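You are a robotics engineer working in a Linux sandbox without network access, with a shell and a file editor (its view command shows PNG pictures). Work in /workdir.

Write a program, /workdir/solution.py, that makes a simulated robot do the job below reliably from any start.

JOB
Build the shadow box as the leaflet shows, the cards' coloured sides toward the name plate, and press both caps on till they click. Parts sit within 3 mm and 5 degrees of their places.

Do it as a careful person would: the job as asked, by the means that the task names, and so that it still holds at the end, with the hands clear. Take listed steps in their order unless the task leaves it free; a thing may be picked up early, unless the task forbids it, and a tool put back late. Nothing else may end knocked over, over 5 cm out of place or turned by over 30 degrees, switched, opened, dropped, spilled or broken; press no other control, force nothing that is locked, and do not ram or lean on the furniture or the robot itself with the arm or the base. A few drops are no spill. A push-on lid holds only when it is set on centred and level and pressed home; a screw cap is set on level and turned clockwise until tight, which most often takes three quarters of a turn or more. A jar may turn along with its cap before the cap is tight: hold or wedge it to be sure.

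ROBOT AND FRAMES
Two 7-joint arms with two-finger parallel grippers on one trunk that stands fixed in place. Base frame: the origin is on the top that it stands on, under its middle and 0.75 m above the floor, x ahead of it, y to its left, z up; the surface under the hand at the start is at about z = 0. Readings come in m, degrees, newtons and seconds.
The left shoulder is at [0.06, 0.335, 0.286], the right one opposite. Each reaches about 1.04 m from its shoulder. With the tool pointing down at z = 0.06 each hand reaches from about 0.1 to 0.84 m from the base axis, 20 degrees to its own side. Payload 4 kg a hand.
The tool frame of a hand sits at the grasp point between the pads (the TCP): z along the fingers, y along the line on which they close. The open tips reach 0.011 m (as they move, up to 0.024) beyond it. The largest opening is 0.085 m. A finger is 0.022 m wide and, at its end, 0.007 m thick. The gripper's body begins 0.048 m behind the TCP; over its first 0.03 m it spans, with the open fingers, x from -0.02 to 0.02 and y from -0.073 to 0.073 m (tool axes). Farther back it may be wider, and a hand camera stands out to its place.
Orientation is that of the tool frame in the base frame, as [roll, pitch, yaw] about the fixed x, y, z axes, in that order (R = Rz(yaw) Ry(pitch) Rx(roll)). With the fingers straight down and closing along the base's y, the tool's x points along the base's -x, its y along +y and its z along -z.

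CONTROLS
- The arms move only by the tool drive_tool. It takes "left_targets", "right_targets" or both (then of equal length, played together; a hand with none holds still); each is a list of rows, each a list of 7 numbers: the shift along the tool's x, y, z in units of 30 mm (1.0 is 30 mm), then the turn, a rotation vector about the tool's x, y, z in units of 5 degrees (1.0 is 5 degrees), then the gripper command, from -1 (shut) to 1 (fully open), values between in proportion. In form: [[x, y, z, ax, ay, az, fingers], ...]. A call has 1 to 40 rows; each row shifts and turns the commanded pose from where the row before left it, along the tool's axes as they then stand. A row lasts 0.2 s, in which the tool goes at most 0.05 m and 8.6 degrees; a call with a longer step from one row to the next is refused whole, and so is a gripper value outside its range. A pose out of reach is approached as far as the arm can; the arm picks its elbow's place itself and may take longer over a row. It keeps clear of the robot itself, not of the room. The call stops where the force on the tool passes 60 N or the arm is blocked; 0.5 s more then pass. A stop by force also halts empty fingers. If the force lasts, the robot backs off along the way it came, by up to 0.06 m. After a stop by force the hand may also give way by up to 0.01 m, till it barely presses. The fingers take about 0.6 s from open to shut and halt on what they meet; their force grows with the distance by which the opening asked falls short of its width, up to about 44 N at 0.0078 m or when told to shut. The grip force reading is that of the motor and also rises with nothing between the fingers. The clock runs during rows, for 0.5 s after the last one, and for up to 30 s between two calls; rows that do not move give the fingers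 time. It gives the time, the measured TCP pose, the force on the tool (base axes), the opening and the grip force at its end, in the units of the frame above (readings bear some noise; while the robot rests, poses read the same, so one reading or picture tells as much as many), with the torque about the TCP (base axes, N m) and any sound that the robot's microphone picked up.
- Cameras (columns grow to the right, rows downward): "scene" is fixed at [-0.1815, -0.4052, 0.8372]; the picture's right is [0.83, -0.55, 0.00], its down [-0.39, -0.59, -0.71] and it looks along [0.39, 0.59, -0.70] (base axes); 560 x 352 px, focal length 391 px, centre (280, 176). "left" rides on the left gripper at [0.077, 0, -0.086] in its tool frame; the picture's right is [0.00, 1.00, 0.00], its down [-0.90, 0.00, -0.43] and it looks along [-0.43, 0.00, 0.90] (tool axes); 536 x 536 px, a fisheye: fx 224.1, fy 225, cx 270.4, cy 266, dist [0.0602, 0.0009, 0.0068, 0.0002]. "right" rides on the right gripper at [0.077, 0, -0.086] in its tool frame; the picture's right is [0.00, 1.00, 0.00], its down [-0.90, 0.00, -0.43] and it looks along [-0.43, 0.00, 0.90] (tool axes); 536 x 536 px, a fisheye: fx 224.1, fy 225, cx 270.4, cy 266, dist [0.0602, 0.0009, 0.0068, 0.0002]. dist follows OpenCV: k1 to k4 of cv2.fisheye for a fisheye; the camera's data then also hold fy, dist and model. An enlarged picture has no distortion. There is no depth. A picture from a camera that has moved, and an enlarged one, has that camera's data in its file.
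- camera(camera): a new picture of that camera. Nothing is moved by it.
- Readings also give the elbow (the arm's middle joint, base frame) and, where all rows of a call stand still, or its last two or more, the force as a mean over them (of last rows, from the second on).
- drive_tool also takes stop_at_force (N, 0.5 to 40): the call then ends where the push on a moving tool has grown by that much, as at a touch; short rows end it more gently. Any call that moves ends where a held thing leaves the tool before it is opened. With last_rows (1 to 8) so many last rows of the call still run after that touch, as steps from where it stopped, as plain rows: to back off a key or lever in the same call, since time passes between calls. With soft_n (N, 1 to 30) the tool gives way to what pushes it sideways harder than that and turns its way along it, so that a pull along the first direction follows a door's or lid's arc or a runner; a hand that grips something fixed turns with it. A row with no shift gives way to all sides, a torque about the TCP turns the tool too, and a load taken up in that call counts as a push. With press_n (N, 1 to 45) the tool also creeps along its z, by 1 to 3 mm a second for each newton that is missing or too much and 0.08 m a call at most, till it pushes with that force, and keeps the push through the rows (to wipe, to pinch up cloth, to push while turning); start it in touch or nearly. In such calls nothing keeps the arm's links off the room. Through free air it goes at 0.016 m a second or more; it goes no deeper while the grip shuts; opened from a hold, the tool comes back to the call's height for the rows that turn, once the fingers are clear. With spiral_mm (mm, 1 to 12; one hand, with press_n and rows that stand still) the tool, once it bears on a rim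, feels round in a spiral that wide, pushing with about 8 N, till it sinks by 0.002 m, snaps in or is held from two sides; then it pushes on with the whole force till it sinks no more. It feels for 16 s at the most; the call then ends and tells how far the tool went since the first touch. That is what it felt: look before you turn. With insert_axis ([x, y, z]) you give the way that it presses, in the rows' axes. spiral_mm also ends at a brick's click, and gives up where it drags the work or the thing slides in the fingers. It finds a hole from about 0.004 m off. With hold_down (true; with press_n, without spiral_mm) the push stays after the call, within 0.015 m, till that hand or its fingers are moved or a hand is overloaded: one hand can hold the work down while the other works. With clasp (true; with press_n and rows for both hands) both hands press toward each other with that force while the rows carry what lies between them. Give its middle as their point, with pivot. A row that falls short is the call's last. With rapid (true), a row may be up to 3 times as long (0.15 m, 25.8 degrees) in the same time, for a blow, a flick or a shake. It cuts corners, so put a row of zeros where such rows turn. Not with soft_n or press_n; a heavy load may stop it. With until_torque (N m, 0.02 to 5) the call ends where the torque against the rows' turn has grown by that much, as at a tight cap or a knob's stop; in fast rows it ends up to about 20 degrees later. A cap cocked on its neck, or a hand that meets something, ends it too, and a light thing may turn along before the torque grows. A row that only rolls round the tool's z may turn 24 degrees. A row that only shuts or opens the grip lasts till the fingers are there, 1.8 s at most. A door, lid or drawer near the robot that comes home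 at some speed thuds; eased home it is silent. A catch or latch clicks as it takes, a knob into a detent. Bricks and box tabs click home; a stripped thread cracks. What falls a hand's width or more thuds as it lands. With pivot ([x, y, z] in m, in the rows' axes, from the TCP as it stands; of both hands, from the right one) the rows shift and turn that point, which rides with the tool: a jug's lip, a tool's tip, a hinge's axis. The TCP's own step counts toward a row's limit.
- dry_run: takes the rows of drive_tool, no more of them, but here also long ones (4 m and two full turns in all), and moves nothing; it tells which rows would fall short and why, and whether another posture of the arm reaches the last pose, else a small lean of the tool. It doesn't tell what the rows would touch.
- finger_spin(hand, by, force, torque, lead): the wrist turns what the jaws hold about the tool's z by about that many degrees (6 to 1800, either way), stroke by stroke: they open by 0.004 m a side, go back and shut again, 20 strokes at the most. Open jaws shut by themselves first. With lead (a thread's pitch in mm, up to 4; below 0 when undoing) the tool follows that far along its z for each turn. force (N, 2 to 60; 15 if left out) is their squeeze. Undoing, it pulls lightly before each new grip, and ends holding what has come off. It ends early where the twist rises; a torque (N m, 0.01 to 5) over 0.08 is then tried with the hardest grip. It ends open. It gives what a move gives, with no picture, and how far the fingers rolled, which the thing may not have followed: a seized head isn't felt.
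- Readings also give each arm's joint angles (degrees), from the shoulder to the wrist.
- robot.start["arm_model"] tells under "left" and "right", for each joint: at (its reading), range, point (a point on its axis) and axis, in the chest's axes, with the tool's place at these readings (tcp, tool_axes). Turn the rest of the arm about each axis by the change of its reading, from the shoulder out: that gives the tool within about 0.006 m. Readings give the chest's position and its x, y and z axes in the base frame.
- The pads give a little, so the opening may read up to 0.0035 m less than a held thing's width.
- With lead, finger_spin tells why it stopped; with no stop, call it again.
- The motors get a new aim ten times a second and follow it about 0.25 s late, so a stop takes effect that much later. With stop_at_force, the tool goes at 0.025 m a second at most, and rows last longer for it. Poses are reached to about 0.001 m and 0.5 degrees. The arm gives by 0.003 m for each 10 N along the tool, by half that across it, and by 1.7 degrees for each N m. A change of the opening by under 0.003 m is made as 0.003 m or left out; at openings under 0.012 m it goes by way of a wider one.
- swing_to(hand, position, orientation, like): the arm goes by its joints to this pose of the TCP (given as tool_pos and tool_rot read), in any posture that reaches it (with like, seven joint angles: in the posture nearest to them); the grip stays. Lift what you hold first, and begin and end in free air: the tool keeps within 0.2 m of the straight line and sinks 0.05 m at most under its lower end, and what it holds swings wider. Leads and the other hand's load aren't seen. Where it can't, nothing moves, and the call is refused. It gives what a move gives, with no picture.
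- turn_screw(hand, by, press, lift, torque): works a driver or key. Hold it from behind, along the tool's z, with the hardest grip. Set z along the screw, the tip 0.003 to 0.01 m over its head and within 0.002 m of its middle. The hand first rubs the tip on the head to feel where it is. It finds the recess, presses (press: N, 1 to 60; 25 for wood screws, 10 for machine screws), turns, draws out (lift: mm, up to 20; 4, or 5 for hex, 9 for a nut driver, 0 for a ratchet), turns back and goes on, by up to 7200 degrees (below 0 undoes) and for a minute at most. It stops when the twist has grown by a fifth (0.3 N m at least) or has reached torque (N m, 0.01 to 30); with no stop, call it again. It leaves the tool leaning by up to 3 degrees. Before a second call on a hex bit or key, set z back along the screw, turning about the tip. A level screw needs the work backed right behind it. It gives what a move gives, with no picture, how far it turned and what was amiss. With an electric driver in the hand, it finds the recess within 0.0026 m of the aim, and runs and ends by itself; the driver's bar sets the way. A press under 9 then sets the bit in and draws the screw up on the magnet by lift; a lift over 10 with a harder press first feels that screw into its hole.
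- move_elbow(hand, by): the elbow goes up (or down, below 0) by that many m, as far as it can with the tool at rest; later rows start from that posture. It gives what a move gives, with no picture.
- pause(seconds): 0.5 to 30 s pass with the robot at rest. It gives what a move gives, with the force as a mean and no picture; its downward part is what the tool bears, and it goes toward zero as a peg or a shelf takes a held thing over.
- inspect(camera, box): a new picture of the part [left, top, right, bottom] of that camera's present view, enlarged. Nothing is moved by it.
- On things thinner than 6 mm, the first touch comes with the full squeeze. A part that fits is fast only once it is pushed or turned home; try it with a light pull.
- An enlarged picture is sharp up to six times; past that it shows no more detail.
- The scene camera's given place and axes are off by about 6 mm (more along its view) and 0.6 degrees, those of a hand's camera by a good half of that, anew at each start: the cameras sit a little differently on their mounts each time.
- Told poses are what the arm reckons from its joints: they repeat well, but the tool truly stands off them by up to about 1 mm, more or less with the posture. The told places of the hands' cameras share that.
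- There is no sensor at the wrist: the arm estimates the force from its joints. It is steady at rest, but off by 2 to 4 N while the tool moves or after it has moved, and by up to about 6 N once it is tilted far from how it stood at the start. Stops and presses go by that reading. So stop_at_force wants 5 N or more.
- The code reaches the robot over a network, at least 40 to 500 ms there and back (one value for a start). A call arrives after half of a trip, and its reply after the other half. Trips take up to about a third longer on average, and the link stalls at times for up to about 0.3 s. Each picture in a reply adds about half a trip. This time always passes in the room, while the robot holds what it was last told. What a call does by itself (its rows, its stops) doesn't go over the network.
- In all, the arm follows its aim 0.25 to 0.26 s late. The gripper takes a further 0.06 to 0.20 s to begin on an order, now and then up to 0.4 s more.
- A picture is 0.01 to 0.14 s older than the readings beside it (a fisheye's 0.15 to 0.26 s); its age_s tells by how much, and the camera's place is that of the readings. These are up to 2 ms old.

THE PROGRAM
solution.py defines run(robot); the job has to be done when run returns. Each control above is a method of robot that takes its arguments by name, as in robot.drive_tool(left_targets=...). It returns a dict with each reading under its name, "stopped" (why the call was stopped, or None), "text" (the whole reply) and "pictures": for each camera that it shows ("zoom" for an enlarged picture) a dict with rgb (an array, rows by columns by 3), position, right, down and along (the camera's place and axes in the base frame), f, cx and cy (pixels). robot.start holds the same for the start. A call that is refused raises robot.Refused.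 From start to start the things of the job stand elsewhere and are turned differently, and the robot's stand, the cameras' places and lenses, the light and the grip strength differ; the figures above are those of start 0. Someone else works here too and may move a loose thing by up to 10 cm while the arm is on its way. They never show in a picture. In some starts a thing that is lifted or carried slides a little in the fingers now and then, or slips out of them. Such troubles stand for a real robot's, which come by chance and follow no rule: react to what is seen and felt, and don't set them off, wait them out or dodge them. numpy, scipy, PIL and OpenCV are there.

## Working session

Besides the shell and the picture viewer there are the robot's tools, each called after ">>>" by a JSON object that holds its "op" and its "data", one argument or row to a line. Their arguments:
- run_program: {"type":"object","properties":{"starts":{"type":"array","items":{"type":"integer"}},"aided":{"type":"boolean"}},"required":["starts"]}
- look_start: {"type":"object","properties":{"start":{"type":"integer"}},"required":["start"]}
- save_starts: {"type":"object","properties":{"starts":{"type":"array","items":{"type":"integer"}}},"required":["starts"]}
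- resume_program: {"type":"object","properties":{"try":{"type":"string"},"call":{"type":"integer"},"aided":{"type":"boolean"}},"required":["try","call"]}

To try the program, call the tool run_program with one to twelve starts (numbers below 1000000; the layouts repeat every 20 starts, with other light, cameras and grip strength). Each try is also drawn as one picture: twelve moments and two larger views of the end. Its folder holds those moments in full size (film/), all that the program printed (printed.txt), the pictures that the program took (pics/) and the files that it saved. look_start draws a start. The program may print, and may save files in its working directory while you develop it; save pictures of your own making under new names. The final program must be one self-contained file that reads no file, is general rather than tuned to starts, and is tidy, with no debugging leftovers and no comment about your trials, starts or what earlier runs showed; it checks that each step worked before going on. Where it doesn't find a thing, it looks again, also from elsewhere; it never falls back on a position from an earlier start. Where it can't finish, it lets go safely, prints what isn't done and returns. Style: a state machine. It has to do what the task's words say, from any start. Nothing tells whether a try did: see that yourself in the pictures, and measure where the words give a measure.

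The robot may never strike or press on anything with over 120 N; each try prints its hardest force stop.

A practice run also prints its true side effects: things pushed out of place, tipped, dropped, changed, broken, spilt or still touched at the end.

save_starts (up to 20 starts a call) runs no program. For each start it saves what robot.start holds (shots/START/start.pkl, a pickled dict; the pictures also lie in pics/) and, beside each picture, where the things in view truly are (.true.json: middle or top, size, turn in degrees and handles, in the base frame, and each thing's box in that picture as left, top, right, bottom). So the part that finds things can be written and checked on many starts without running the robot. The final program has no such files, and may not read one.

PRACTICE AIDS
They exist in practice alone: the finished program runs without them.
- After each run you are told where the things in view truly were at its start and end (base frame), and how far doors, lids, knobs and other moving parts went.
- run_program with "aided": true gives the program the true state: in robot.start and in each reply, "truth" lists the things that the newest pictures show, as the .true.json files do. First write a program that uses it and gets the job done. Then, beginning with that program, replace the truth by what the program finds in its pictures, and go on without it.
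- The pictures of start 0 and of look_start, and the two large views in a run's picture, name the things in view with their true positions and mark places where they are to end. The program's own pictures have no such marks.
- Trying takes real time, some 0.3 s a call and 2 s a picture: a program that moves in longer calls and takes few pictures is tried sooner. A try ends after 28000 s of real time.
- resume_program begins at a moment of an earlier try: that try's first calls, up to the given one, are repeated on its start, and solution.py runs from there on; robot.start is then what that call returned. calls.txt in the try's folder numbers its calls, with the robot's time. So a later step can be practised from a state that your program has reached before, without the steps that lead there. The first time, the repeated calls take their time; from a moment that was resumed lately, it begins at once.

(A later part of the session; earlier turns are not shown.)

```bash
cd /workdir && cat src/50_arm.py src/55_hand.py src/58_plan.py
```

```text
# ------------------------------------------------------------------ the arms

class Kinematics:
    """The arm as a ball joint, an elbow and a ball joint: good enough to choose postures and grips."""

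    SWIVELS = np.radians(np.arange(-75, 76, 15))

    def __init__(self, model, chest):
        back, points, axes = np.eye(4), [], []
        for angle, point, axis in zip(np.radians(model["at"]), model["point"], model["axis"]):
            point, axis = apply(back, point), back[:3, :3] @ axis
            points.append(point)
            axes.append(axis)
            back = shift(*point) @ turn(unit(axis), -angle) @ shift(*-point) @ back
        tool = back @ pose(np.transpose(model["tool_axes"]), model["tcp"])
        self.signs = np.array([np.sign(axis[1 if i % 2 else 2]) for i, axis in enumerate(axes)])
        self.upright = tool[:3, :3]
        self.shoulder = chest + [points[0][0], points[0][1], points[1][2]]
        self.upper, self.fore, self.hand = np.diff([points[1][2], points[3][2], points[5][2], tool[2, 3]])
        self.limits = np.radians(model["range"])

    def wrist(self, T):
        return T[:3, 3] - self.hand * T[:3, 2]

    def postures(self, T):
        """Joint angles and elbow places that reach T with the elbow up, one for each swivel."""
        line = self.wrist(T) - self.shoulder
        span = np.linalg.norm(line)
        if not abs(self.upper - self.fore) < span < self.upper + self.fore:
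            return np.zeros((0, 7)), np.zeros((0, 3))
        line = line / span
        along = (self.upper ** 2 - self.fore ** 2 + span ** 2) / (2 * span)
        up = unit(Z - line * line[2])
        out = np.outer(np.cos(self.SWIVELS), up) + np.outer(np.sin(self.SWIVELS), np.cross(line, up))
        upper = along * line + np.sqrt(self.upper ** 2 - along ** 2) * out
        fore = unit(line * span - upper)
        hinge = unit(np.cross(upper, fore))
        shoulder = np.stack([np.cross(hinge, unit(upper)), hinge, unit(upper)], -1)
        forearm = np.stack([np.cross(hinge, fore), hinge, fore], -1)
        bend = np.arccos(np.sum(unit(upper) * fore, -1))
        first = self.euler(shoulder, lambda a: np.abs(a[:, 2]))
        last = self.euler(forearm.transpose(0, 2, 1) @ T[:3, :3] @ self.upright.T, lambda a: np.abs(a[:, 0]))
        return np.column_stack([first, bend, last]) * self.signs, self.shoulder + upper

    @staticmethod
    def euler(R, strain):
        """Of the two z-y-z angle sets of each rotation, the one of less strain."""
        a = np.column_stack([np.arctan2(R[:, 1, 2], R[:, 0, 2]), np.arccos(np.clip(R[:, 2, 2], -1, 1)),
                             np.arctan2(R[:, 2, 1], -R[:, 2, 0])])
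        b = wrap(a * [1, -1, 1] + [np.pi, 0, np.pi])
        return np.where((strain(a) <= strain(b))[:, None], a, b)

    def base_balls(self):
        return np.array([[*self.shoulder[:2], z, 0.05] for z in np.linspace(0.03, self.shoulder[2] + 0.03, 7)])

    def arm_balls(self, T, elbows):
        """Balls (x, y, z, radius) that cover the arm from the upper arm on, one set for each elbow place."""
        elbows, wrist = elbows[:, None], self.wrist(T)
        centres = np.concatenate([self.shoulder + (elbows - self.shoulder) * np.linspace(0.2, 1, 6)[:, None],
                                  elbows + (wrist - elbows) * np.linspace(0.2, 1, 5)[:, None]], 1)
        return np.concatenate([centres, np.full(centres.shape[:2] + (1,), 0.048)], -1)


HAND_BALLS = np.array([[0, 0, -0.25, 0.045], [0, 0, -0.19, 0.045], [0, 0, -0.13, 0.045], [0.05, 0, -0.16, 0.04],
                       [0, 0.035, -0.075, 0.035], [0, -0.035, -0.075, 0.035], [0.077, 0, -0.088, 0.025], [0, 0, -0.02, 0.022]])
MAST_BALLS = np.array([[0, 0, z, 0.06 if z < 0.15 else 0.035] for z in np.arange(0.03, 0.9, 0.05)])


def hand_balls(T, load=()):
    """Balls that cover the hand and the points (in the tool's axes) of what it carries."""
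    balls = np.vstack([HAND_BALLS] + [[*point, 0.005] for point in load])
    return np.c_[apply(T, balls[:, :3]), balls[:, 3]]


def clearance(balls, others):
    """The least distance between the surfaces of two sets of balls."""
    distance = np.linalg.norm(balls[..., :, None, :3] - others[:, :3], axis=-1)
    return (distance - balls[..., :, None, 3] - others[:, 3]).min((-1, -2))


class Trouble(Exception):
    """A step didn't work; the state machine decides what to try next."""


class Hand:
    """One arm with its gripper and its camera."""

    FULL_OPENING = 0.085
    HIGH = 0.34

    def __init__(self, robot, side, readings, room):
        self.robot, self.side, self.readings, self.room = robot, side, readings, room
        self.kinematics = Kinematics(robot.start["arm_model"][side], np.array(robot.start["chest position"]))
        self.lens = View(robot.start["pictures"][side])
        self.camera = self.told_camera = inv(self.tool) @ self.lens.pose
        self.calibrated = False
        self.aim = self.tool
        self.opening = self.FULL_OPENING
        self.other = None
        self.heard = ""

    # Readings

    def reading(self, name):
        return np.array(self.readings[f"{self.side}_{name}"])

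    @property
    def tool(self):
        rotation = Rotation.from_euler("xyz", self.reading("tool_rot"), degrees=True).as_matrix()
        return pose(rotation, self.reading("tool_pos"))

    @property
    def gap(self):
        return float(self.reading("finger_gap"))

    # Planning

    def obstacles(self, other_too):
        """What this arm has to keep clear of: the mast, the other arm's base and, if asked, the rest of that arm."""
        other = self.other
        balls = [MAST_BALLS, other.kinematics.base_balls()]
        if other_too:
            balls += [hand_balls(other.tool), other.kinematics.arm_balls(other.tool, other.reading("elbow")[None])[0]]
        return np.vstack(balls)

    def strains(self, T, obstacles, load):
        """The postures that reach T and how awkward each one is (infinite where it won't do)."""
        arm = self.kinematics
        joints, elbows = arm.postures(T)
        balls = hand_balls(T, load)
        if len(joints) == 0 or not self.room.allows(balls):
            return np.zeros((len(arm.SWIVELS), 7)), np.full(len(arm.SWIVELS), np.inf)
        spare = np.minimum(joints - arm.limits[:, 0], arm.limits[:, 1] - joints) / DEG
        spare[:, 3] = np.minimum(2 * spare[:, 3], joints[:, 3] / DEG - 20)
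        room = np.minimum(clearance(arm.arm_balls(T, elbows), obstacles) - 0.015,
                          clearance(balls, np.vstack([obstacles, arm.base_balls()])))
        strain = (arm.SWIVELS ** 2 + np.sum(np.maximum(1 - spare / 25, 0) ** 2, 1) + np.maximum(1 - room / 0.05, 0) ** 2)
        return joints, np.where((spare.min(1) > 4) & (room > 0.008), strain, np.inf)

    def strain(self, poses, obstacles, load=()):
        """How awkward it is to pass through the poses in one posture, and the joints to begin with.

        The load is taken up at the first pose.
        """
        total, first, last = 0, None, None
        for T in poses:
            joints, strain = self.strains(T, obstacles, () if first is None else load)
            if last is not None:
                strain = np.where(np.abs(joints[:, 6] - last[:, 6]) < np.pi / 2, strain, np.inf)
            total = np.maximum(total, strain)
            if np.isinf(total).all():
                return np.inf, None
            first, last = joints if first is None else first, joints
        return total.min(), first[total.argmin()]

    def in_reach(self, poses):
        rows = [self.row(a, b) for a, b in zip([self.aim] + list(poses), poses)]
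        return "short" not in self.robot.dry_run(**{self.side + "_targets": rows})["text"]

    def gate(self, T):
        """A high pose near T, well within reach, at which a swing may begin or end."""
        T = at_height(T, max(T[2, 3], self.HIGH))
        x, y, z = self.kinematics.wrist(T) - self.kinematics.shoulder
        out = np.hypot(x, y)
        wanted = np.clip(out, 0.2, np.sqrt(max(0.66 ** 2 - z ** 2, 0.05)))
        return shift(x * (wanted / out - 1), y * (wanted / out - 1)) @ T

    def vantages(self, target, distance, sight=-Z, spread=25 * DEG, other_too=True):
        """Tool poses from which the camera sees `target` from about that far along about `sight`, the best first."""
        obstacles, line = self.obstacles(other_too), np.array([-np.sin(12 * DEG), 0, np.cos(12 * DEG)])
        found = []
        for heading in np.arange(0, 360, 20) * DEG:
            for pitch in np.arange(-60, 61, 12) * DEG:
                T = turn(Z, heading) @ turn(Y, pitch) @ FINGERS_DOWN
                off = np.arccos(np.clip(T[:3, :3] @ line @ unit(sight), -1, 1))
                if off <= spread:
                    T[:3, 3] = target - T[:3, :3] @ (self.camera[:3, 3] + distance * line)
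                    strain = self.strain([T], obstacles)[0] if T[2, 3] > self.room.PARTS_TOP + 0.03 else np.inf
                    if np.isfinite(strain):
                        found.append((strain + 3 * off ** 2 + 0.3 * pitch ** 2 + 0.15 * apart(self.aim, T)[1], len(found), T))
        return [T for _, _, T in sorted(found)]

    # Moving

    def row(self, start, goal):
        v = untwist(inv(start) @ goal)
        return [float(n) for n in (*v[:3] / 0.03, *v[3:] / (5 * DEG), 2 * self.opening / self.FULL_OPENING - 1)]

    def drive(self, poses, **options):
        """Plays one row for each pose. Gives the reason of a stop, or None."""
        for first in range(0, len(poses), 40):
            part = poses[first:first + 40]
            rows = [self.row(a, b) for a, b in zip([self.aim] + part, part)]
            reply = self.robot.drive_tool(**{self.side + "_targets": rows}, **options)
            self.readings.update(reply)
            self.heard += str(reply.get("heard", ""))
            self.aim = part[-1]
            distance, angle = apart(self.aim, self.tool)
            if reply["stopped"] or distance > 15 * MM or angle > 4 * DEG:
                self.aim = self.tool
                return reply["stopped"] or "fell short"
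        return None

    def move(self, *goals, speed=0.2, rest=1, **options):
        """Goes through the poses in straight lines. Gives the reason of a stop, or None."""
        poses = []
        for start, goal in zip((self.aim,) + goals, goals):
            poses += between(start, goal, 0.2 * speed, 8 * DEG)
        return self.drive(poses + [goals[-1]] * rest, **options)

    def go(self, *goals, **options):
        stop = self.move(*goals, **options)
        if stop:
            raise Trouble(f"the {self.side} hand was stopped: {stop}")

    def settle(self, goal, points):
        """Goes to a pose and corrects it till the points (in the tool's axes) read as being in their places."""
        for _ in range(4):
            self.go(goal @ inv(self.tool) @ self.aim, speed=0.08)
            if np.abs(apply(goal, points) - apply(self.tool, points))[:, :2].max() < 0.5 * MM:
                break

    def set_opening(self, opening):
        self.opening = opening
        self.drive([self.aim] * 4)

    def press(self, force):
        """Pushes along the fingers till that force is reached, and takes the push off again. Gives the pose at the full push."""
        self.drive([self.aim] * 10, press_n=force)
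        deepest = self.tool
        self.move(self.aim @ shift(z=-0.01 - 0.7 * MM * force), speed=0.06)
        self.aim = self.tool
        return deepest

    def rise(self):
        """Takes the hand up, clear of everything on the table."""
        if self.aim[2, 3] < self.HIGH - 0.01:
            self.move(at_height(self.aim, max(self.aim[2, 3], self.room.PARTS_TOP + 0.04)), self.gate(self.aim), rest=0)

    def travel(self, goal, like=None):
        """Takes the empty hand to a pose in free air, with the arm in an easy posture."""
        obstacles = self.obstacles(True)
        if like is None and apart(self.aim, goal)[0] < 0.2 and min(self.aim[2, 3], goal[2, 3]) > self.room.PARTS_TOP + 0.03:
            way = between(self.aim, goal, 0.05, 30 * DEG)
            if self.strain([self.aim] + way, obstacles)[0] < 1 and self.in_reach(way):
                return self.go(goal)
        self.rise()
        gate = self.gate(goal)
        way = [at_height(goal, max(goal[2, 3], self.room.PARTS_TOP + 0.04)), goal]
        joints = self.strain([gate] + way, obstacles)[1]
        joints = like if joints is None else joints
        if joints is None:
            raise Trouble(f"the {self.side} hand has no way to its goal")
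        angles = Rotation.from_matrix(gate[:3, :3]).as_euler("xyz", degrees=True)
        try:
            reply = self.robot.swing_to(hand=self.side, position=gate[:3, 3].tolist(), orientation=angles.tolist(),
                                        like=np.degrees(joints).tolist())
        except self.robot.Refused as refusal:
            raise Trouble(f"the {self.side} arm can't swing there: {refusal}")
        self.readings.update(reply)
        self.aim = gate if apart(gate, self.tool)[0] < 3 * MM else self.tool
        if apart(self.aim, goal)[0] > MM:
            if not self.in_reach(way):
                raise Trouble(f"the {self.side} hand can't reach its goal")
            self.go(*way)

    def visit(self, poses):
        """Travels to the first of the poses that the arm can get to."""
        for goal in poses[:4]:
            try:
                return self.travel(goal)
            except Trouble:
                continue
        raise Trouble(f"the {self.side} hand finds no place to look from")

    @property
    def parking_place(self):
        x, y, _ = self.kinematics.shoulder
        return np.array([x + 0.2, 2 * y, self.HIGH + 0.02])

    @property
    def parked(self):
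        return np.linalg.norm(self.aim[:3, 3] - self.parking_place) < 0.02

    def park(self):
        """Takes the hand out to its own side, away from the other arm's work."""
        if not self.parked:
            places = [flat(*self.parking_place, yaw) @ FINGERS_DOWN for yaw in np.arange(4) * np.pi / 2]
            obstacles = self.obstacles(False)
            self.visit(sorted(places, key=lambda T: self.strain([T], obstacles)[0] + 0.1 * apart(self.aim, T)[1]))

    # Looking

    def look(self, points=None):
        """A new picture: the whole view, or an enlarged one that holds the points."""
        if points is None:
            picture = self.robot.camera(camera=self.side)["pictures"][self.side]
        else:
            picture = self.robot.inspect(camera=self.side, box=self.box_around(points))["pictures"]["zoom"]
        return View(picture, self.tool @ self.camera, self.tool, self.gap)

    def box_around(self, points):
        """The box in the fisheye picture whose enlargement just holds the points."""
        local = apply(inv(self.tool @ self.camera), points)
        plane = np.clip(local[:, :2] / np.maximum(local[:, 2:], 1e-3), -1.6, 1.6)
        middle, half = (plane.min(0) + plane.max(0)) / 2, max(np.ptp(plane, axis=0).max() / 2, 0.2)
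        wanted = np.r_[middle - half, middle + half]
        window = wanted.copy()
        for _ in range(12):
            box = np.clip(self.lens.pixels(np.c_[window.reshape(2, 2), [1, 1]]).ravel(), 0, self.lens.size[0])
            rays = self.lens.directions([(u, v) for u in np.linspace(box[0], box[2], 5) for v in np.linspace(box[1], box[3], 5)])
            shown = rays[:, :2] / np.maximum(rays[:, 2:], 0.2)
            window += 0.4 * (wanted - np.r_[shown.min(0), shown.max(0)])
        return [int(round(n)) for n in box]


class Room:
    """The space that the hands may use. The leaflet's easel rises beyond the parts, so they keep high out there."""

    PARTS_TOP = 0.145
    EASEL_TOP = 0.27

    def __init__(self):
        self.parts_end = 0.42

    def allows(self, balls):
        beyond = balls[:, 0] + 0.8 * balls[:, 3] - self.parts_end
        floor = np.clip(1.45 * beyond, 0, self.EASEL_TOP)
        return bool(np.all((balls[:, 2] - balls[:, 3] > floor) & (beyond < 0.3)))


# ------------------------------------------------------------------ planning a carry

def tips_at(point, heading=0.0, lean=0.0, opening=0.0):
    """The tool's pose that puts the fingertips at a point. The camera stands out toward `heading`; `lean` tips it down."""
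    return shift(*point) @ turn(Z, heading) @ turn(Y, lean) @ FINGERS_DOWN @ shift(z=-finger_reach(opening))


class Plan:
    """Which hand takes a part, how it holds it (the tool's pose in the part's axes) and how it carries it.

    `seat` is the part's pose in the frame's axes at the end.
    """

    def __init__(self, hand, part, grip, seat, spin, detour):
        self.hand, self.part, self.grip, self.seat, self.spin, self.detour = hand, part, grip, seat, spin, detour
        self.joints = None

    def over(self, T):
        return at_height(T, self.part.carry_height)

    def hover(self, frame):
        """The part's pose short of its seat, at which the camera sees both it and the frame."""
        target = self.over(frame @ self.seat)
        stand_off = self.part.stand_off * (1, 1.3, 0.8)[self.part.troubles % 3]
        return shift(*-stand_off * unit((target @ self.grip)[:3, 0] * [1, 1, 0])) @ target

    def way(self, start, goal, back=False):
        """The tool's poses that carry the part from one pose to another, turning it the planned way round."""
        half = -self.spin / 2 if back else self.spin / 2
        spin = half + wrap(yaw_of(goal) - yaw_of(start) - half)
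        start, goal = start @ self.grip, goal @ self.grip
        rest = untwist(inv(turn(Z, spin) @ start) @ goal)[3:]
        distance = apart(start, goal)[0]
        count = int(max(3, (abs(spin) + np.linalg.norm(rest)) / (25 * DEG), distance / 0.07))
        poses = []
        for share in np.linspace(0, 1, count + 1)[1:]:
            T = turn(Z, share * spin) @ start @ turn(rest, share)
            bulge = min(self.detour, distance) * np.sin(np.pi * share)
            T[:3, 3] = (1 - share) * start[:3, 3] + share * goal[:3, 3] + bulge * X
            poses.append(T)
        return poses

    def route(self, frame):
        """All of the tool's poses from the grasp to the release."""
        source, target = self.part.pose, frame @ self.seat
        return ([source @ self.grip, self.over(source) @ self.grip] + self.way(self.over(source), self.hover(frame)) +
                [self.over(target) @ self.grip, target @ self.grip])


def make_plans(hands, part, frame, count=6):
    """The easiest ways to bring a part to a seat, the best first."""
    drafts, found = [], []
    for hand in hands:
        obstacles = hand.obstacles(False)
        for cost, grip in part.grips():
            at_source = hand.strain([part.pose @ grip], obstacles)[0]
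            for seat in part.seats if np.isfinite(at_source) else ():
                at_ends = max(at_source, hand.strain([frame @ seat @ grip], obstacles)[0])
                spin = wrap(yaw_of(frame @ seat) - yaw_of(part.pose))
                for spin, detour in itertools.product((spin, spin - np.copysign(2 * np.pi, spin)), (0, 0.08)):
                    extra = cost + 0.03 * abs(spin) + detour + 0.15 * hand.parked
                    drafts.append((at_ends + extra, extra, obstacles, Plan(hand, part, grip, seat, spin, detour)))
    for least, extra, obstacles, plan in sorted(drafts, key=lambda draft: draft[0]):
        if np.isinf(least) or sum(total <= least for total, _ in found) >= count:
            break
        strain, plan.joints = plan.hand.strain(plan.route(frame), obstacles, apply(inv(plan.grip), part.corners))
        if np.isfinite(strain):
            found.append((strain + extra, plan))
    return [plan for _, plan in sorted(found, key=lambda entry: entry[0])[:count]]
```

```bash
cd /workdir && cat src/59_kinds.py src/60_job.py
```

```text
# ------------------------------------------------------------------ the parts, as the hands deal with them

CARRY_HEIGHT = 0.162


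class Part:
    """A thing to be fitted. `pose` is where it lies (None till it is found), `held` its pose in the tool's axes."""

    def __init__(self, name, seats):
        self.name, self.seats = name, seats
        self.pose = self.held = None
        self.fitted = False
        self.troubles = 0

    def hides(self, view, points):
        """Which points of the frame lie behind the part while it is held."""
        return np.zeros(len(points), bool)

    def frame_seen(self, hand, frame, seat):
        """The frame's pose as the hand that carries the part sees it, or None if it isn't near the pose given."""
        T, share = fit_outline([hand.look(apply(frame, FRAME_BOX))], frame_outline, frame, [3 * MM, 3 * MM, 0, 0, 0, 2 * DEG],
                               np.array([3, 1.5, 0.8, 0.5]) * MM, self.hides)
        note('frame', untwist(inv(frame) @ T) * S6, share)
        return T if share > 0.7 else None


class Card(Part):
    corners, width, opening = CARD_CORNERS, CARD_THICKNESS, 22 * MM
    carry_height, stand_off = CARRY_HEIGHT + CARD_HEIGHT, 45 * MM

    def __init__(self, colour):
        super().__init__(f"{colour} card", [slot_pose(CARD_NAMES.index(colour))])
        self.colour = colour

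    def grips(self):
        """The tool's poses in the part's axes, each with what it costs."""
        return [(2 * lean + 15 * abs(offset - 0.02), tips_at((end * offset, 0, -14 * MM), (1 - end) * np.pi / 2, lean))
                for end in (-1, 1) for offset, lean in ((0.02, 0), (0.04, 0), (0.01, 15 * DEG), (0.04, 15 * DEG), (0.04, 28 * DEG))]

    def seen_near(self, hand, guess):
        """The part's pose as the open hand sees it from just above, or None if it isn't near the guess."""
        view = hand.look(apply(guess, box_corners((-0.09, -0.02, 0), (0.09, 0.02, 0))))
        T, share = fit_top_edge(view, guess, white_from(self.colour), 8 * MM, 8 * MM)
        misses = {name: card_miss(view, T, name) for name in CARD_NAMES}
        note("card seen", untwist(inv(guess) @ T) * S6, share, np.array(list(misses.values())))
        return T if share > 0.4 and misses[self.colour] < min(misses.values()) + 1 else None

    def seen_in(self, hand):
        """The part's pose in the tool's axes, or None if it doesn't show in the fingers."""
        guess = pinched(self.held)
        T, share = fit_held_card(hand.look(apply(hand.tool, held_card_box(guess))), hand.tool @ guess, self.colour)
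        note("card held", untwist(inv(hand.tool @ guess) @ T) * S6, share)
        return inv(hand.tool) @ T if share > 0.75 else None


class Roof(Part):
    corners, width, opening = ROOF_RIM, 2 * HANDLE_HALF[1], 40 * MM
    carry_height, stand_off = CARRY_HEIGHT, 55 * MM

    def __init__(self):
        super().__init__("roof", [flat(0, 0, WALL_TOP, yaw) for yaw in (0, np.pi)])

    def grips(self):
        return [(3 * abs(lean), tips_at((0, 0, ROOF_THICKNESS + 2.5 * MM + 11 * MM * np.sin(abs(lean))), heading, lean, self.width))
                for heading in (0, np.pi) for lean in (0, 15 * DEG, -15 * DEG)]

    def fit(self, hand, guess, drops):
        end = np.sign(apply(inv(guess) @ hand.tool, hand.camera[:3, 3])[0])
        view = hand.look(apply(guess, box_corners((end * 0.02, -0.082, 0), (end * 0.108, 0.082, 0))))
        T, share = max((fit_outline([view], roof_outline, raised(guess, -drop * MM), [4 * MM] * 3 + [3 * DEG] * 3,
                                    np.array([first, 2.5, 1.5, 1, 0.7, 0.5]) * MM, least=1.5) for drop in drops for first in (2.5, 6)),
                       key=lambda fit: fit[1])
        note("roof", untwist(inv(guess) @ T) * S6, share)
        return T if share > 0.5 else None

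    def seen_near(self, hand, guess):
        return self.fit(hand, guess, (0, -5, 5))

    def seen_in(self, hand):
        T = self.fit(hand, hand.tool @ self.held, (0, 5, 10))
        return None if T is None else inv(hand.tool) @ T

    def hides(self, view, points):
        eye, points = (apply(inv(view.tool @ self.held), p) for p in (view.eye, points))
        crossing = eye + (points - eye) * eye[2] / (eye[2] - points[:, 2:])
        return np.all(np.abs(crossing[:, :2]) < ROOF_HALF + 4 * MM, axis=1)


class Cap(Part):
    corners, width, opening = CAP_CORNERS, 2 * CAP_RADIUS, 27 * MM
    carry_height, stand_off = CARRY_HEIGHT, 12 * MM

    def __init__(self, name):
        super().__init__(name, [flat(x, 0, ROOF_TOP, yaw) for x in (-PIN_X, PIN_X) for yaw in np.arange(6) * 60 * DEG])
        self.twin = None

    def grips(self):
        if tilt_of(self.pose) > 45 * DEG:
            grips = [(abs(lean - 40 * DEG), tips_at((0, 11 * MM * np.cos(lean) - 7 * MM, 11 * MM * np.sin(lean)),
                                                    side * np.pi / 2, side * lean, self.width))
                     for side in (-1, 1) for lean in np.array([30, 40, 50, 60]) * DEG]
        else:
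            grips = [(2 * abs(lean), tips_at((0, 0, 4 * MM * (1 + np.sin(abs(lean)))), heading, lean, self.width) @
                      shift(x=-7 * MM * np.sign(lean)))
                     for heading in np.arange(12) * 30 * DEG for lean in np.array([0, 20, -20, 35, -35, 45, -45]) * DEG]
        return [(cost + self.crowding(grip), grip) for cost, grip in grips]

    def crowding(self, grip):
        """What it costs that the open fingers come down near the other cap."""
        if self.twin.pose is None:
            return 0.0
        x, y, z = apply(inv(self.pose @ grip) @ self.twin.pose, CAP_RADIUS * Z)
        beyond = [abs(x) - 11 * MM, abs(y) - self.opening / 2 - 12 * MM, z - finger_reach(self.opening)]
        return 4 * ramp(np.linalg.norm(np.maximum(beyond, 0)) - CAP_RADIUS, 15 * MM, 0)

    def fit(self, hand, guess, starts, **slack):
        view = hand.look(apply(guess, 1.8 * (CAP_CORNERS - 5 * MM * Z)))
        T, share = max((fit_cap(view, start, (3, 2, 1.2, 0.7, 0.4), **slack) for start in starts), key=lambda fit: fit[1])
        note("cap", untwist(inv(guess) @ T) * S6, share)
        return T if share > 0.55 else None

    def seen_near(self, hand, guess):
        return self.fit(hand, guess, [shift(*step) @ guess for step in 4 * MM * np.array([0 * X, X, -X, Y, -Y, Z, -Z])])

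    def seen_in(self, hand):
        guess = hand.tool @ self.held
        T = self.fit(hand, guess, [guess, raised(guess, -5 * MM)], sideways=0.8 * MM)
        return None if T is None else inv(hand.tool) @ T

    def frame_seen(self, hand, frame, seat):
        guess = frame @ seat
        view = hand.look(apply(guess, 2 * CAP_CORNERS))
        T, share = fit_outline([view], pin_outline, guess, [3 * MM, 3 * MM, 0, 0, 0, 0], np.array([4, 2.5, 1.5, 0.8, 0.5]) * MM)
        note("pin", untwist(inv(guess) @ T) * S6, share)
        return T @ inv(seat) if share > 0.55 else None


# ------------------------------------------------------------------ the job

TABLE = (0.05, 0.6, -0.6, 0.65)
PATIENCE = 6
LOOKOUTS = [(0.3, -0.27), (0.27, 0.0), (0.32, 0.3), (0.3, -0.45), (0.3, 0.5)]


class Job:
    """The state machine. Each state is a method that gives the next state, or raises Trouble."""

    def __init__(self, robot):
        readings, self.room = dict(robot.start), Room()
        self.hands = left, right = [Hand(robot, side, readings, self.room) for side in ("left", "right")]
        left.other, right.other = right, left
        self.cards, self.roof = [Card(name) for name in CARD_NAMES], Roof()
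        self.caps = first, second = Cap("first cap"), Cap("second cap")
        first.twin, second.twin = second, first
        self.frame = self.plan = None

    @property
    def open_parts(self):
        return [part for part in (*self.cards, self.roof, *self.caps) if not part.fitted]

    @property
    def part(self):
        return self.open_parts[0]

    @property
    def target(self):
        return self.frame @ self.plan.seat

    @property
    def holding(self):
        return self.part.held is not None and self.plan.hand.gap > self.part.width / 2

    def run(self):
        state = self.next_part
        while state is not None:
            try:
                step(state)
                state = state()
            except Trouble as trouble:
                print(f"{self.part.name}: {trouble}")
                note(traceback.format_exc())
                self.part.troubles += 1
                state = None if self.part.troubles > PATIENCE else self.draw_back if self.holding else self.look_again
        self.wind_up()

    def next_part(self):
        if not self.open_parts:
            return None
        if self.frame is None:
            return self.find_frame
        if not all(hand.calibrated for hand in self.hands):
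            return self.calibrate
        if self.part.pose is None:
            return {Card: self.find_cards, Roof: self.find_roof, Cap: self.find_caps}[type(self.part)]
        return self.reach

    # Finding things

    def overviews(self, first):
        """Brings a hand to one lookout after another, beginning with the nearest to y = first. Yields the hand and the spot."""
        for x, y in sorted(LOOKOUTS, key=lambda spot: abs(spot[1] - first)):
            hand, spot = self.hands[y < 0.15], np.array([x, y, 0.0])
            hand.other.park()
            hand.visit(hand.vantages(spot, 0.5))
            yield hand, spot

    def find_frame(self):
        for hand, _ in self.overviews(0.0):
            for _, guess in search(hand.look(), FRAME_LAYERS, np.arange(0, 360, 4) * DEG, TABLE, count=3):
                seen = lock_frame(hand.look(apply(guess, FRAME_BOX * [1.15, 1.15, 1])), guess, (0, np.pi))
                if seen is not None:
                    self.frame = levelled(seen, 0)
                    return self.next_part
        raise Trouble("the frame is nowhere to be seen")

    def calibrate(self):
        """Looks at the frame from several sides, and finds from that how the camera sits on the hand."""
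        hand = min(self.hands, key=lambda hand: (hand.calibrated, hand.parked))
        hand.other.park()
        tools, sightings = [], []
        for sight in ((0, 0, -1), (0.3, 0, -1), (-0.15, 0.3, -1), (-0.15, -0.3, -1)):
            places = hand.vantages(self.frame[:3, 3] + WALL_TOP * Z, 0.27, np.array(sight), 15 * DEG)
            places.sort(key=lambda T: sum(apart(T, tool)[1] < 65 * DEG for tool in tools))
            if not places:
                continue
            hand.visit(places)
            seen = lock_frame(hand.look(apply(self.frame, FRAME_BOX)), self.frame)
            if seen is not None:
                tools.append(hand.tool)
                sightings.append(inv(hand.tool @ hand.camera) @ seen)
                hand.camera, self.frame = solve_mount(hand.told_camera, self.frame, tools, sightings)
        if len(tools) < 3:
            raise Trouble(f"the {hand.side} camera doesn't see the frame well")
        hand.calibrated = True
        return self.next_part

    def find_cards(self):
        """Finds the stand, and on it the cards that are left: their places, their colours and the way they face."""
        cards = [card for card in self.cards if not card.fitted]
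        layers = stand_layers(range(-3, 4))
        for hand, _ in self.overviews(0.3):
            stand = search(hand.look(), layers, np.arange(0, 180, 2) * DEG, TABLE)[0][1]
            views = []
            for lean in (0.22, -0.22):
                hand.visit(hand.vantages(stand[:3, 3] + STAND_TOP * Z, 0.28, lean * stand[:3, 1] - Z, 12 * DEG))
                views.append(hand.look(apply(stand, STAND_BOX)))
                x, y = stand[:2, 3]
                yaws = yaw_of(stand) + np.arange(-8, 9) * DEG
                stand = search(views[-1], layers, yaws, (x - 0.2, x + 0.2, y - 0.2, y + 0.2), cell=2 * MM)[0][1]
            slots = [read_slot(views, stand @ shift(y=slot * STAND_PITCH, z=STAND_TOP)) for slot in range(-3, 4)]
            columns = [CARD_NAMES.index(card.colour) for card in cards]
            misses = np.array([miss[columns] for miss, _ in slots])
            note(misses)
            for row, column in zip(*linear_sum_assignment(misses)):
                cards[column].pose = slots[row][1][columns[column]] if misses[row, column] < 3 else None
            if cards[0].pose is not None:
                self.room.parts_end = max(stand[0, 3] + 0.15, self.frame[0, 3] + 0.1)
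                return self.reach
        raise Trouble(f"the {cards[0].name} isn't on the stand")

    def find_roof(self):
        for hand, _ in self.overviews(-0.3):
            for _, guess in search(hand.look(), ROOF_LAYERS, np.arange(0, 180, 4) * DEG, TABLE, count=3):
                self.roof.pose = lock_roof(hand.look(apply(raised(guess, ROOF_REST), ROOF_RIM * 1.3)), guess)
                if self.roof.pose is not None:
                    return self.reach
        raise Trouble("the roof is nowhere to be seen")

    def find_caps(self):
        caps = [cap for cap in self.caps if not cap.fitted]
        for hand, spot in self.overviews(-0.3):
            view = hand.look(spot + box_corners((-0.22, -0.26, 0), (0.22, 0.26, 0)))
            spots = [T[:3, 3] for score, T in search(view, CAP_LAYERS, [0], TABLE, count=8, cell=1.5 * MM)
                     if score > 0.25 and not covered(view, self.frame, T[:3, 3])]
            found = []
            for spot in spots[:4]:
                if len(found) < len(caps) and all(np.linalg.norm((T[:3, 3] - spot)[:2]) > 15 * MM for T in found):
                    hand.visit(hand.vantages(spot, 0.3, spread=35 * DEG))
                    T = lock_cap(hand.look(spot + box_corners((-0.04, -0.04, 0), (0.04, 0.04, 0.03))), spot)
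                    found += [] if T is None else [T]
            note('caps', [untwist(T) * S6 for T in found])
            for cap, T in itertools.zip_longest(caps, sorted(found, key=tilt_of)):
                cap.pose = T
            if found:
                return self.reach
        raise Trouble("no cap is to be seen")

    # Bringing a part to the frame

    def reach(self):
        """Brings a hand over the next part, in a posture from which it can carry the part all the way."""
        part = self.part
        self.room.parts_end = max(self.room.parts_end, part.pose[0, 3] + 0.04)
        for plan in make_plans(self.hands, part, self.frame):
            hand = plan.hand
            hand.other.park()
            hand.opening = part.opening
            hand.travel(raised(part.pose, 0.04) @ plan.grip, plan.joints)
            if hand.in_reach(plan.route(self.frame)):
                self.plan = plan
                return self.pick
        raise Trouble(f"no hand can carry the {part.name} to its place")

    def pick(self):
        part, plan, hand = self.part, self.plan, self.plan.hand
        hand.set_opening(part.opening)
        part.pose = part.seen_near(hand, part.pose)
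        if part.pose is None:
            raise Trouble(f"the {part.name} isn't where it was")
        hand.settle(raised(part.pose, 0.02) @ plan.grip, [(0, 0, 0.024)])
        if hand.move(raised(hand.aim, -0.02), speed=0.02, stop_at_force=8):
            if hand.tool[2, 3] > (part.pose @ plan.grip)[2, 3] + 6 * MM:
                raise Trouble(f"something is in the fingers' way at the {part.name}")
            hand.go(raised(hand.aim, 1.5 * MM))
        part.held = inv(hand.tool) @ part.pose
        hand.set_opening(0)
        note('gap', hand.gap)
        if not part.width / 2 < hand.gap < part.width + 3 * MM:
            raise Trouble(f"the fingers missed the {part.name}")
        hand.go(raised(hand.aim, 0.03), speed=0.06, rest=0)
        hand.go(plan.over(part.pose) @ plan.grip, rest=0)
        return self.carry

    def carry(self):
        plan, hand = self.plan, self.plan.hand
        hand.go(*plan.way(hand.aim @ inv(plan.grip), plan.hover(self.frame) @ inv(self.part.held) @ inv(plan.grip)))
        return self.line_up

    def line_up(self):
        """Measures the frame and the part in the fingers afresh, and brings the part right over its seat."""
        part, plan, hand = self.part, self.plan, self.plan.hand
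        frame = part.frame_seen(hand, self.frame, plan.seat)
        if frame is None:
            raise Trouble("the frame isn't where it was")
        self.frame = frame
        held = part.seen_in(hand)
        if held is None:
            raise Trouble(f"the {part.name} doesn't show in the fingers")
        part.held = held
        hand.go(plan.over(self.target) @ inv(held), speed=0.1, rest=0)
        return {Card: self.insert_card, Roof: self.lay_roof, Cap: self.set_cap}[type(part)]

    # Fitting it

    def short_of_seat(self):
        """How far the held part stands above its seat."""
        return (self.plan.hand.tool @ self.part.held)[2, 3] - self.target[2, 3]

    def lower_to(self, height, speed=0.025):
        """Lowers the held part till it is that far above its seat, or till it touches."""
        hand = self.plan.hand
        hand.move(raised(hand.aim, height - self.short_of_seat()), speed=speed, stop_at_force=7)
        note('short', self.short_of_seat() * 1e3)
        return self.short_of_seat() < height + 3 * MM

    def unmoved(self):
        """Whether the part still sits in the fingers as it did: a part that catches on something swings in them."""
        before, now = self.part.held, self.part.seen_in(self.plan.hand)
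        self.part.held = before if now is None or apart(before, now)[1] < 2.5 * DEG else now
        return now is not None and self.part.held is before

    def let_go(self, opening):
        hand = self.plan.hand
        hand.set_opening(opening)
        self.part.held = None
        hand.go(raised(hand.aim, 0.05))

    def insert_card(self):
        card, hand, depth = self.part, self.plan.hand, WALL_TOP - FLOOR
        hand.settle(raised(self.target, depth + 6 * MM) @ inv(card.held), apply(card.held, CARD_CORNERS[::2]))
        if not (self.lower_to(depth - 14 * MM) and self.unmoved() and self.lower_to(1.5 * MM, 0.1)):
            raise Trouble(f"the {card.name} catches on its way into the slot")
        self.let_go(12 * MM)
        hand.set_opening(card.opening)
        seen = card.seen_near(hand, self.target)
        card.fitted = True
        return self.next_part

    def lay_roof(self):
        roof, hand = self.part, self.plan.hand
        holes = [(x, 0, 0) for x in (-PIN_X, PIN_X)]
        hand.settle(raised(self.target, PIN_TOP - WALL_TOP + 5 * MM) @ inv(roof.held), apply(roof.held, holes))
        if not (self.lower_to(1 * MM, 0.015) and self.unmoved()):
            raise Trouble("the roof catches on a pin")
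        self.let_go(roof.opening)
        seen = roof.seen_near(hand, self.target)
        roof.fitted = True
        return self.next_part

    def set_cap(self):
        cap, hand = self.part, self.plan.hand
        hand.heard = hand.other.heard = ""
        hand.settle(raised(self.target, PIN_TOP - ROOF_TOP + 5 * MM) @ inv(cap.held), [cap.held[:3, 3]])
        if not self.lower_to(2.5 * MM, 0.01):
            raise Trouble(f"the {cap.name} catches on its pin")
        self.let_go(cap.opening)
        return self.press_cap

    def press_cap(self):
        """Presses the cap home with the shut fingertips, harder and harder till it clicks."""
        cap, crown = self.part, apply(self.target, CAP_HEIGHT * Z)
        choices = []
        for hand, heading, lean in itertools.product(self.hands, np.arange(12) * 30 * DEG, np.array([0, 10, -10]) * DEG):
            T = tips_at(crown, heading, lean)
            strain = hand.strain([raised(T, 0.05), T], hand.obstacles(False))[0]
            choices.append((strain + 3 * abs(lean) + hand.parked + 0.1 * apart(hand.aim, T)[1], hand, T))
        _, hand, T = min(choices, key=lambda choice: choice[0])
        hand.other.park()
        hand.opening = 0.0
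        hand.travel(raised(T, 0.03))
        seen = cap.seen_near(hand, self.target)
        if seen is None or apart(at_height(seen, ROOF_TOP), self.target)[0] > 3 * MM or tilt_of(seen) > 15 * DEG:
            raise Trouble(f"the {cap.name} isn't on its pin")
        for force in (15, 25, 35):
            hand.settle(raised(T, 8 * MM), [(0, 0, finger_reach(0))])
            hand.move(raised(hand.aim, -10 * MM), speed=0.01, stop_at_force=6)
            height = hand.press(force)[2, 3] - T[2, 3]
            note('press', force, height * 1e3, hand.heard)
            if "snap" in hand.heard + hand.other.heard:
                break
        else:
            raise Trouble(f"the {cap.name} doesn't click")
        hand.go(raised(T, 0.03))
        cap.seen_near(hand, self.target)
        cap.fitted, cap.pose = True, None
        cap.twin.seats = [seat for seat in cap.twin.seats if seat[0, 3] * self.plan.seat[0, 3] < 0]
        return self.next_part

    # Recovering and ending

    def draw_back(self):
        """Lifts the held part clear, to try again."""
        hand = self.plan.hand
        lowest = apply(hand.aim @ self.part.held, self.part.corners)[:, 2].min()
        hand.go(raised(hand.aim, max(0.0, CARRY_HEIGHT - lowest)), speed=0.08)
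        return self.carry

    def look_again(self):
        """With empty fingers: takes the hands up and forgets where the part was."""
        self.part.pose = self.part.held = None
        for hand in self.hands:
            hand.opening = max(hand.opening, self.part.opening)
            hand.rise()
        return self.next_part

    def put_back(self):
        part, plan, hand = self.part, self.plan, self.plan.hand
        self.draw_back()
        hand.go(*plan.way(hand.aim @ inv(plan.grip), plan.over(part.pose) @ inv(part.held) @ inv(plan.grip), back=True))
        hand.move(raised(part.pose, MM) @ inv(part.held), speed=0.1, stop_at_force=7)

    def wind_up(self):
        """Sets down what is still held, takes the hands clear and tells what is left undone."""
        if self.open_parts and self.holding:
            with contextlib.suppress(Trouble):
                self.put_back()
            self.plan.hand.set_opening(self.part.opening)
        for hand in self.hands:
            hand.rise()
        if self.open_parts:
            print("Not fitted:", ", ".join(part.name for part in self.open_parts))
        else:
            print("The shadow box is built, and both caps have clicked.")


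def run(robot):
    Job(robot).run()
```

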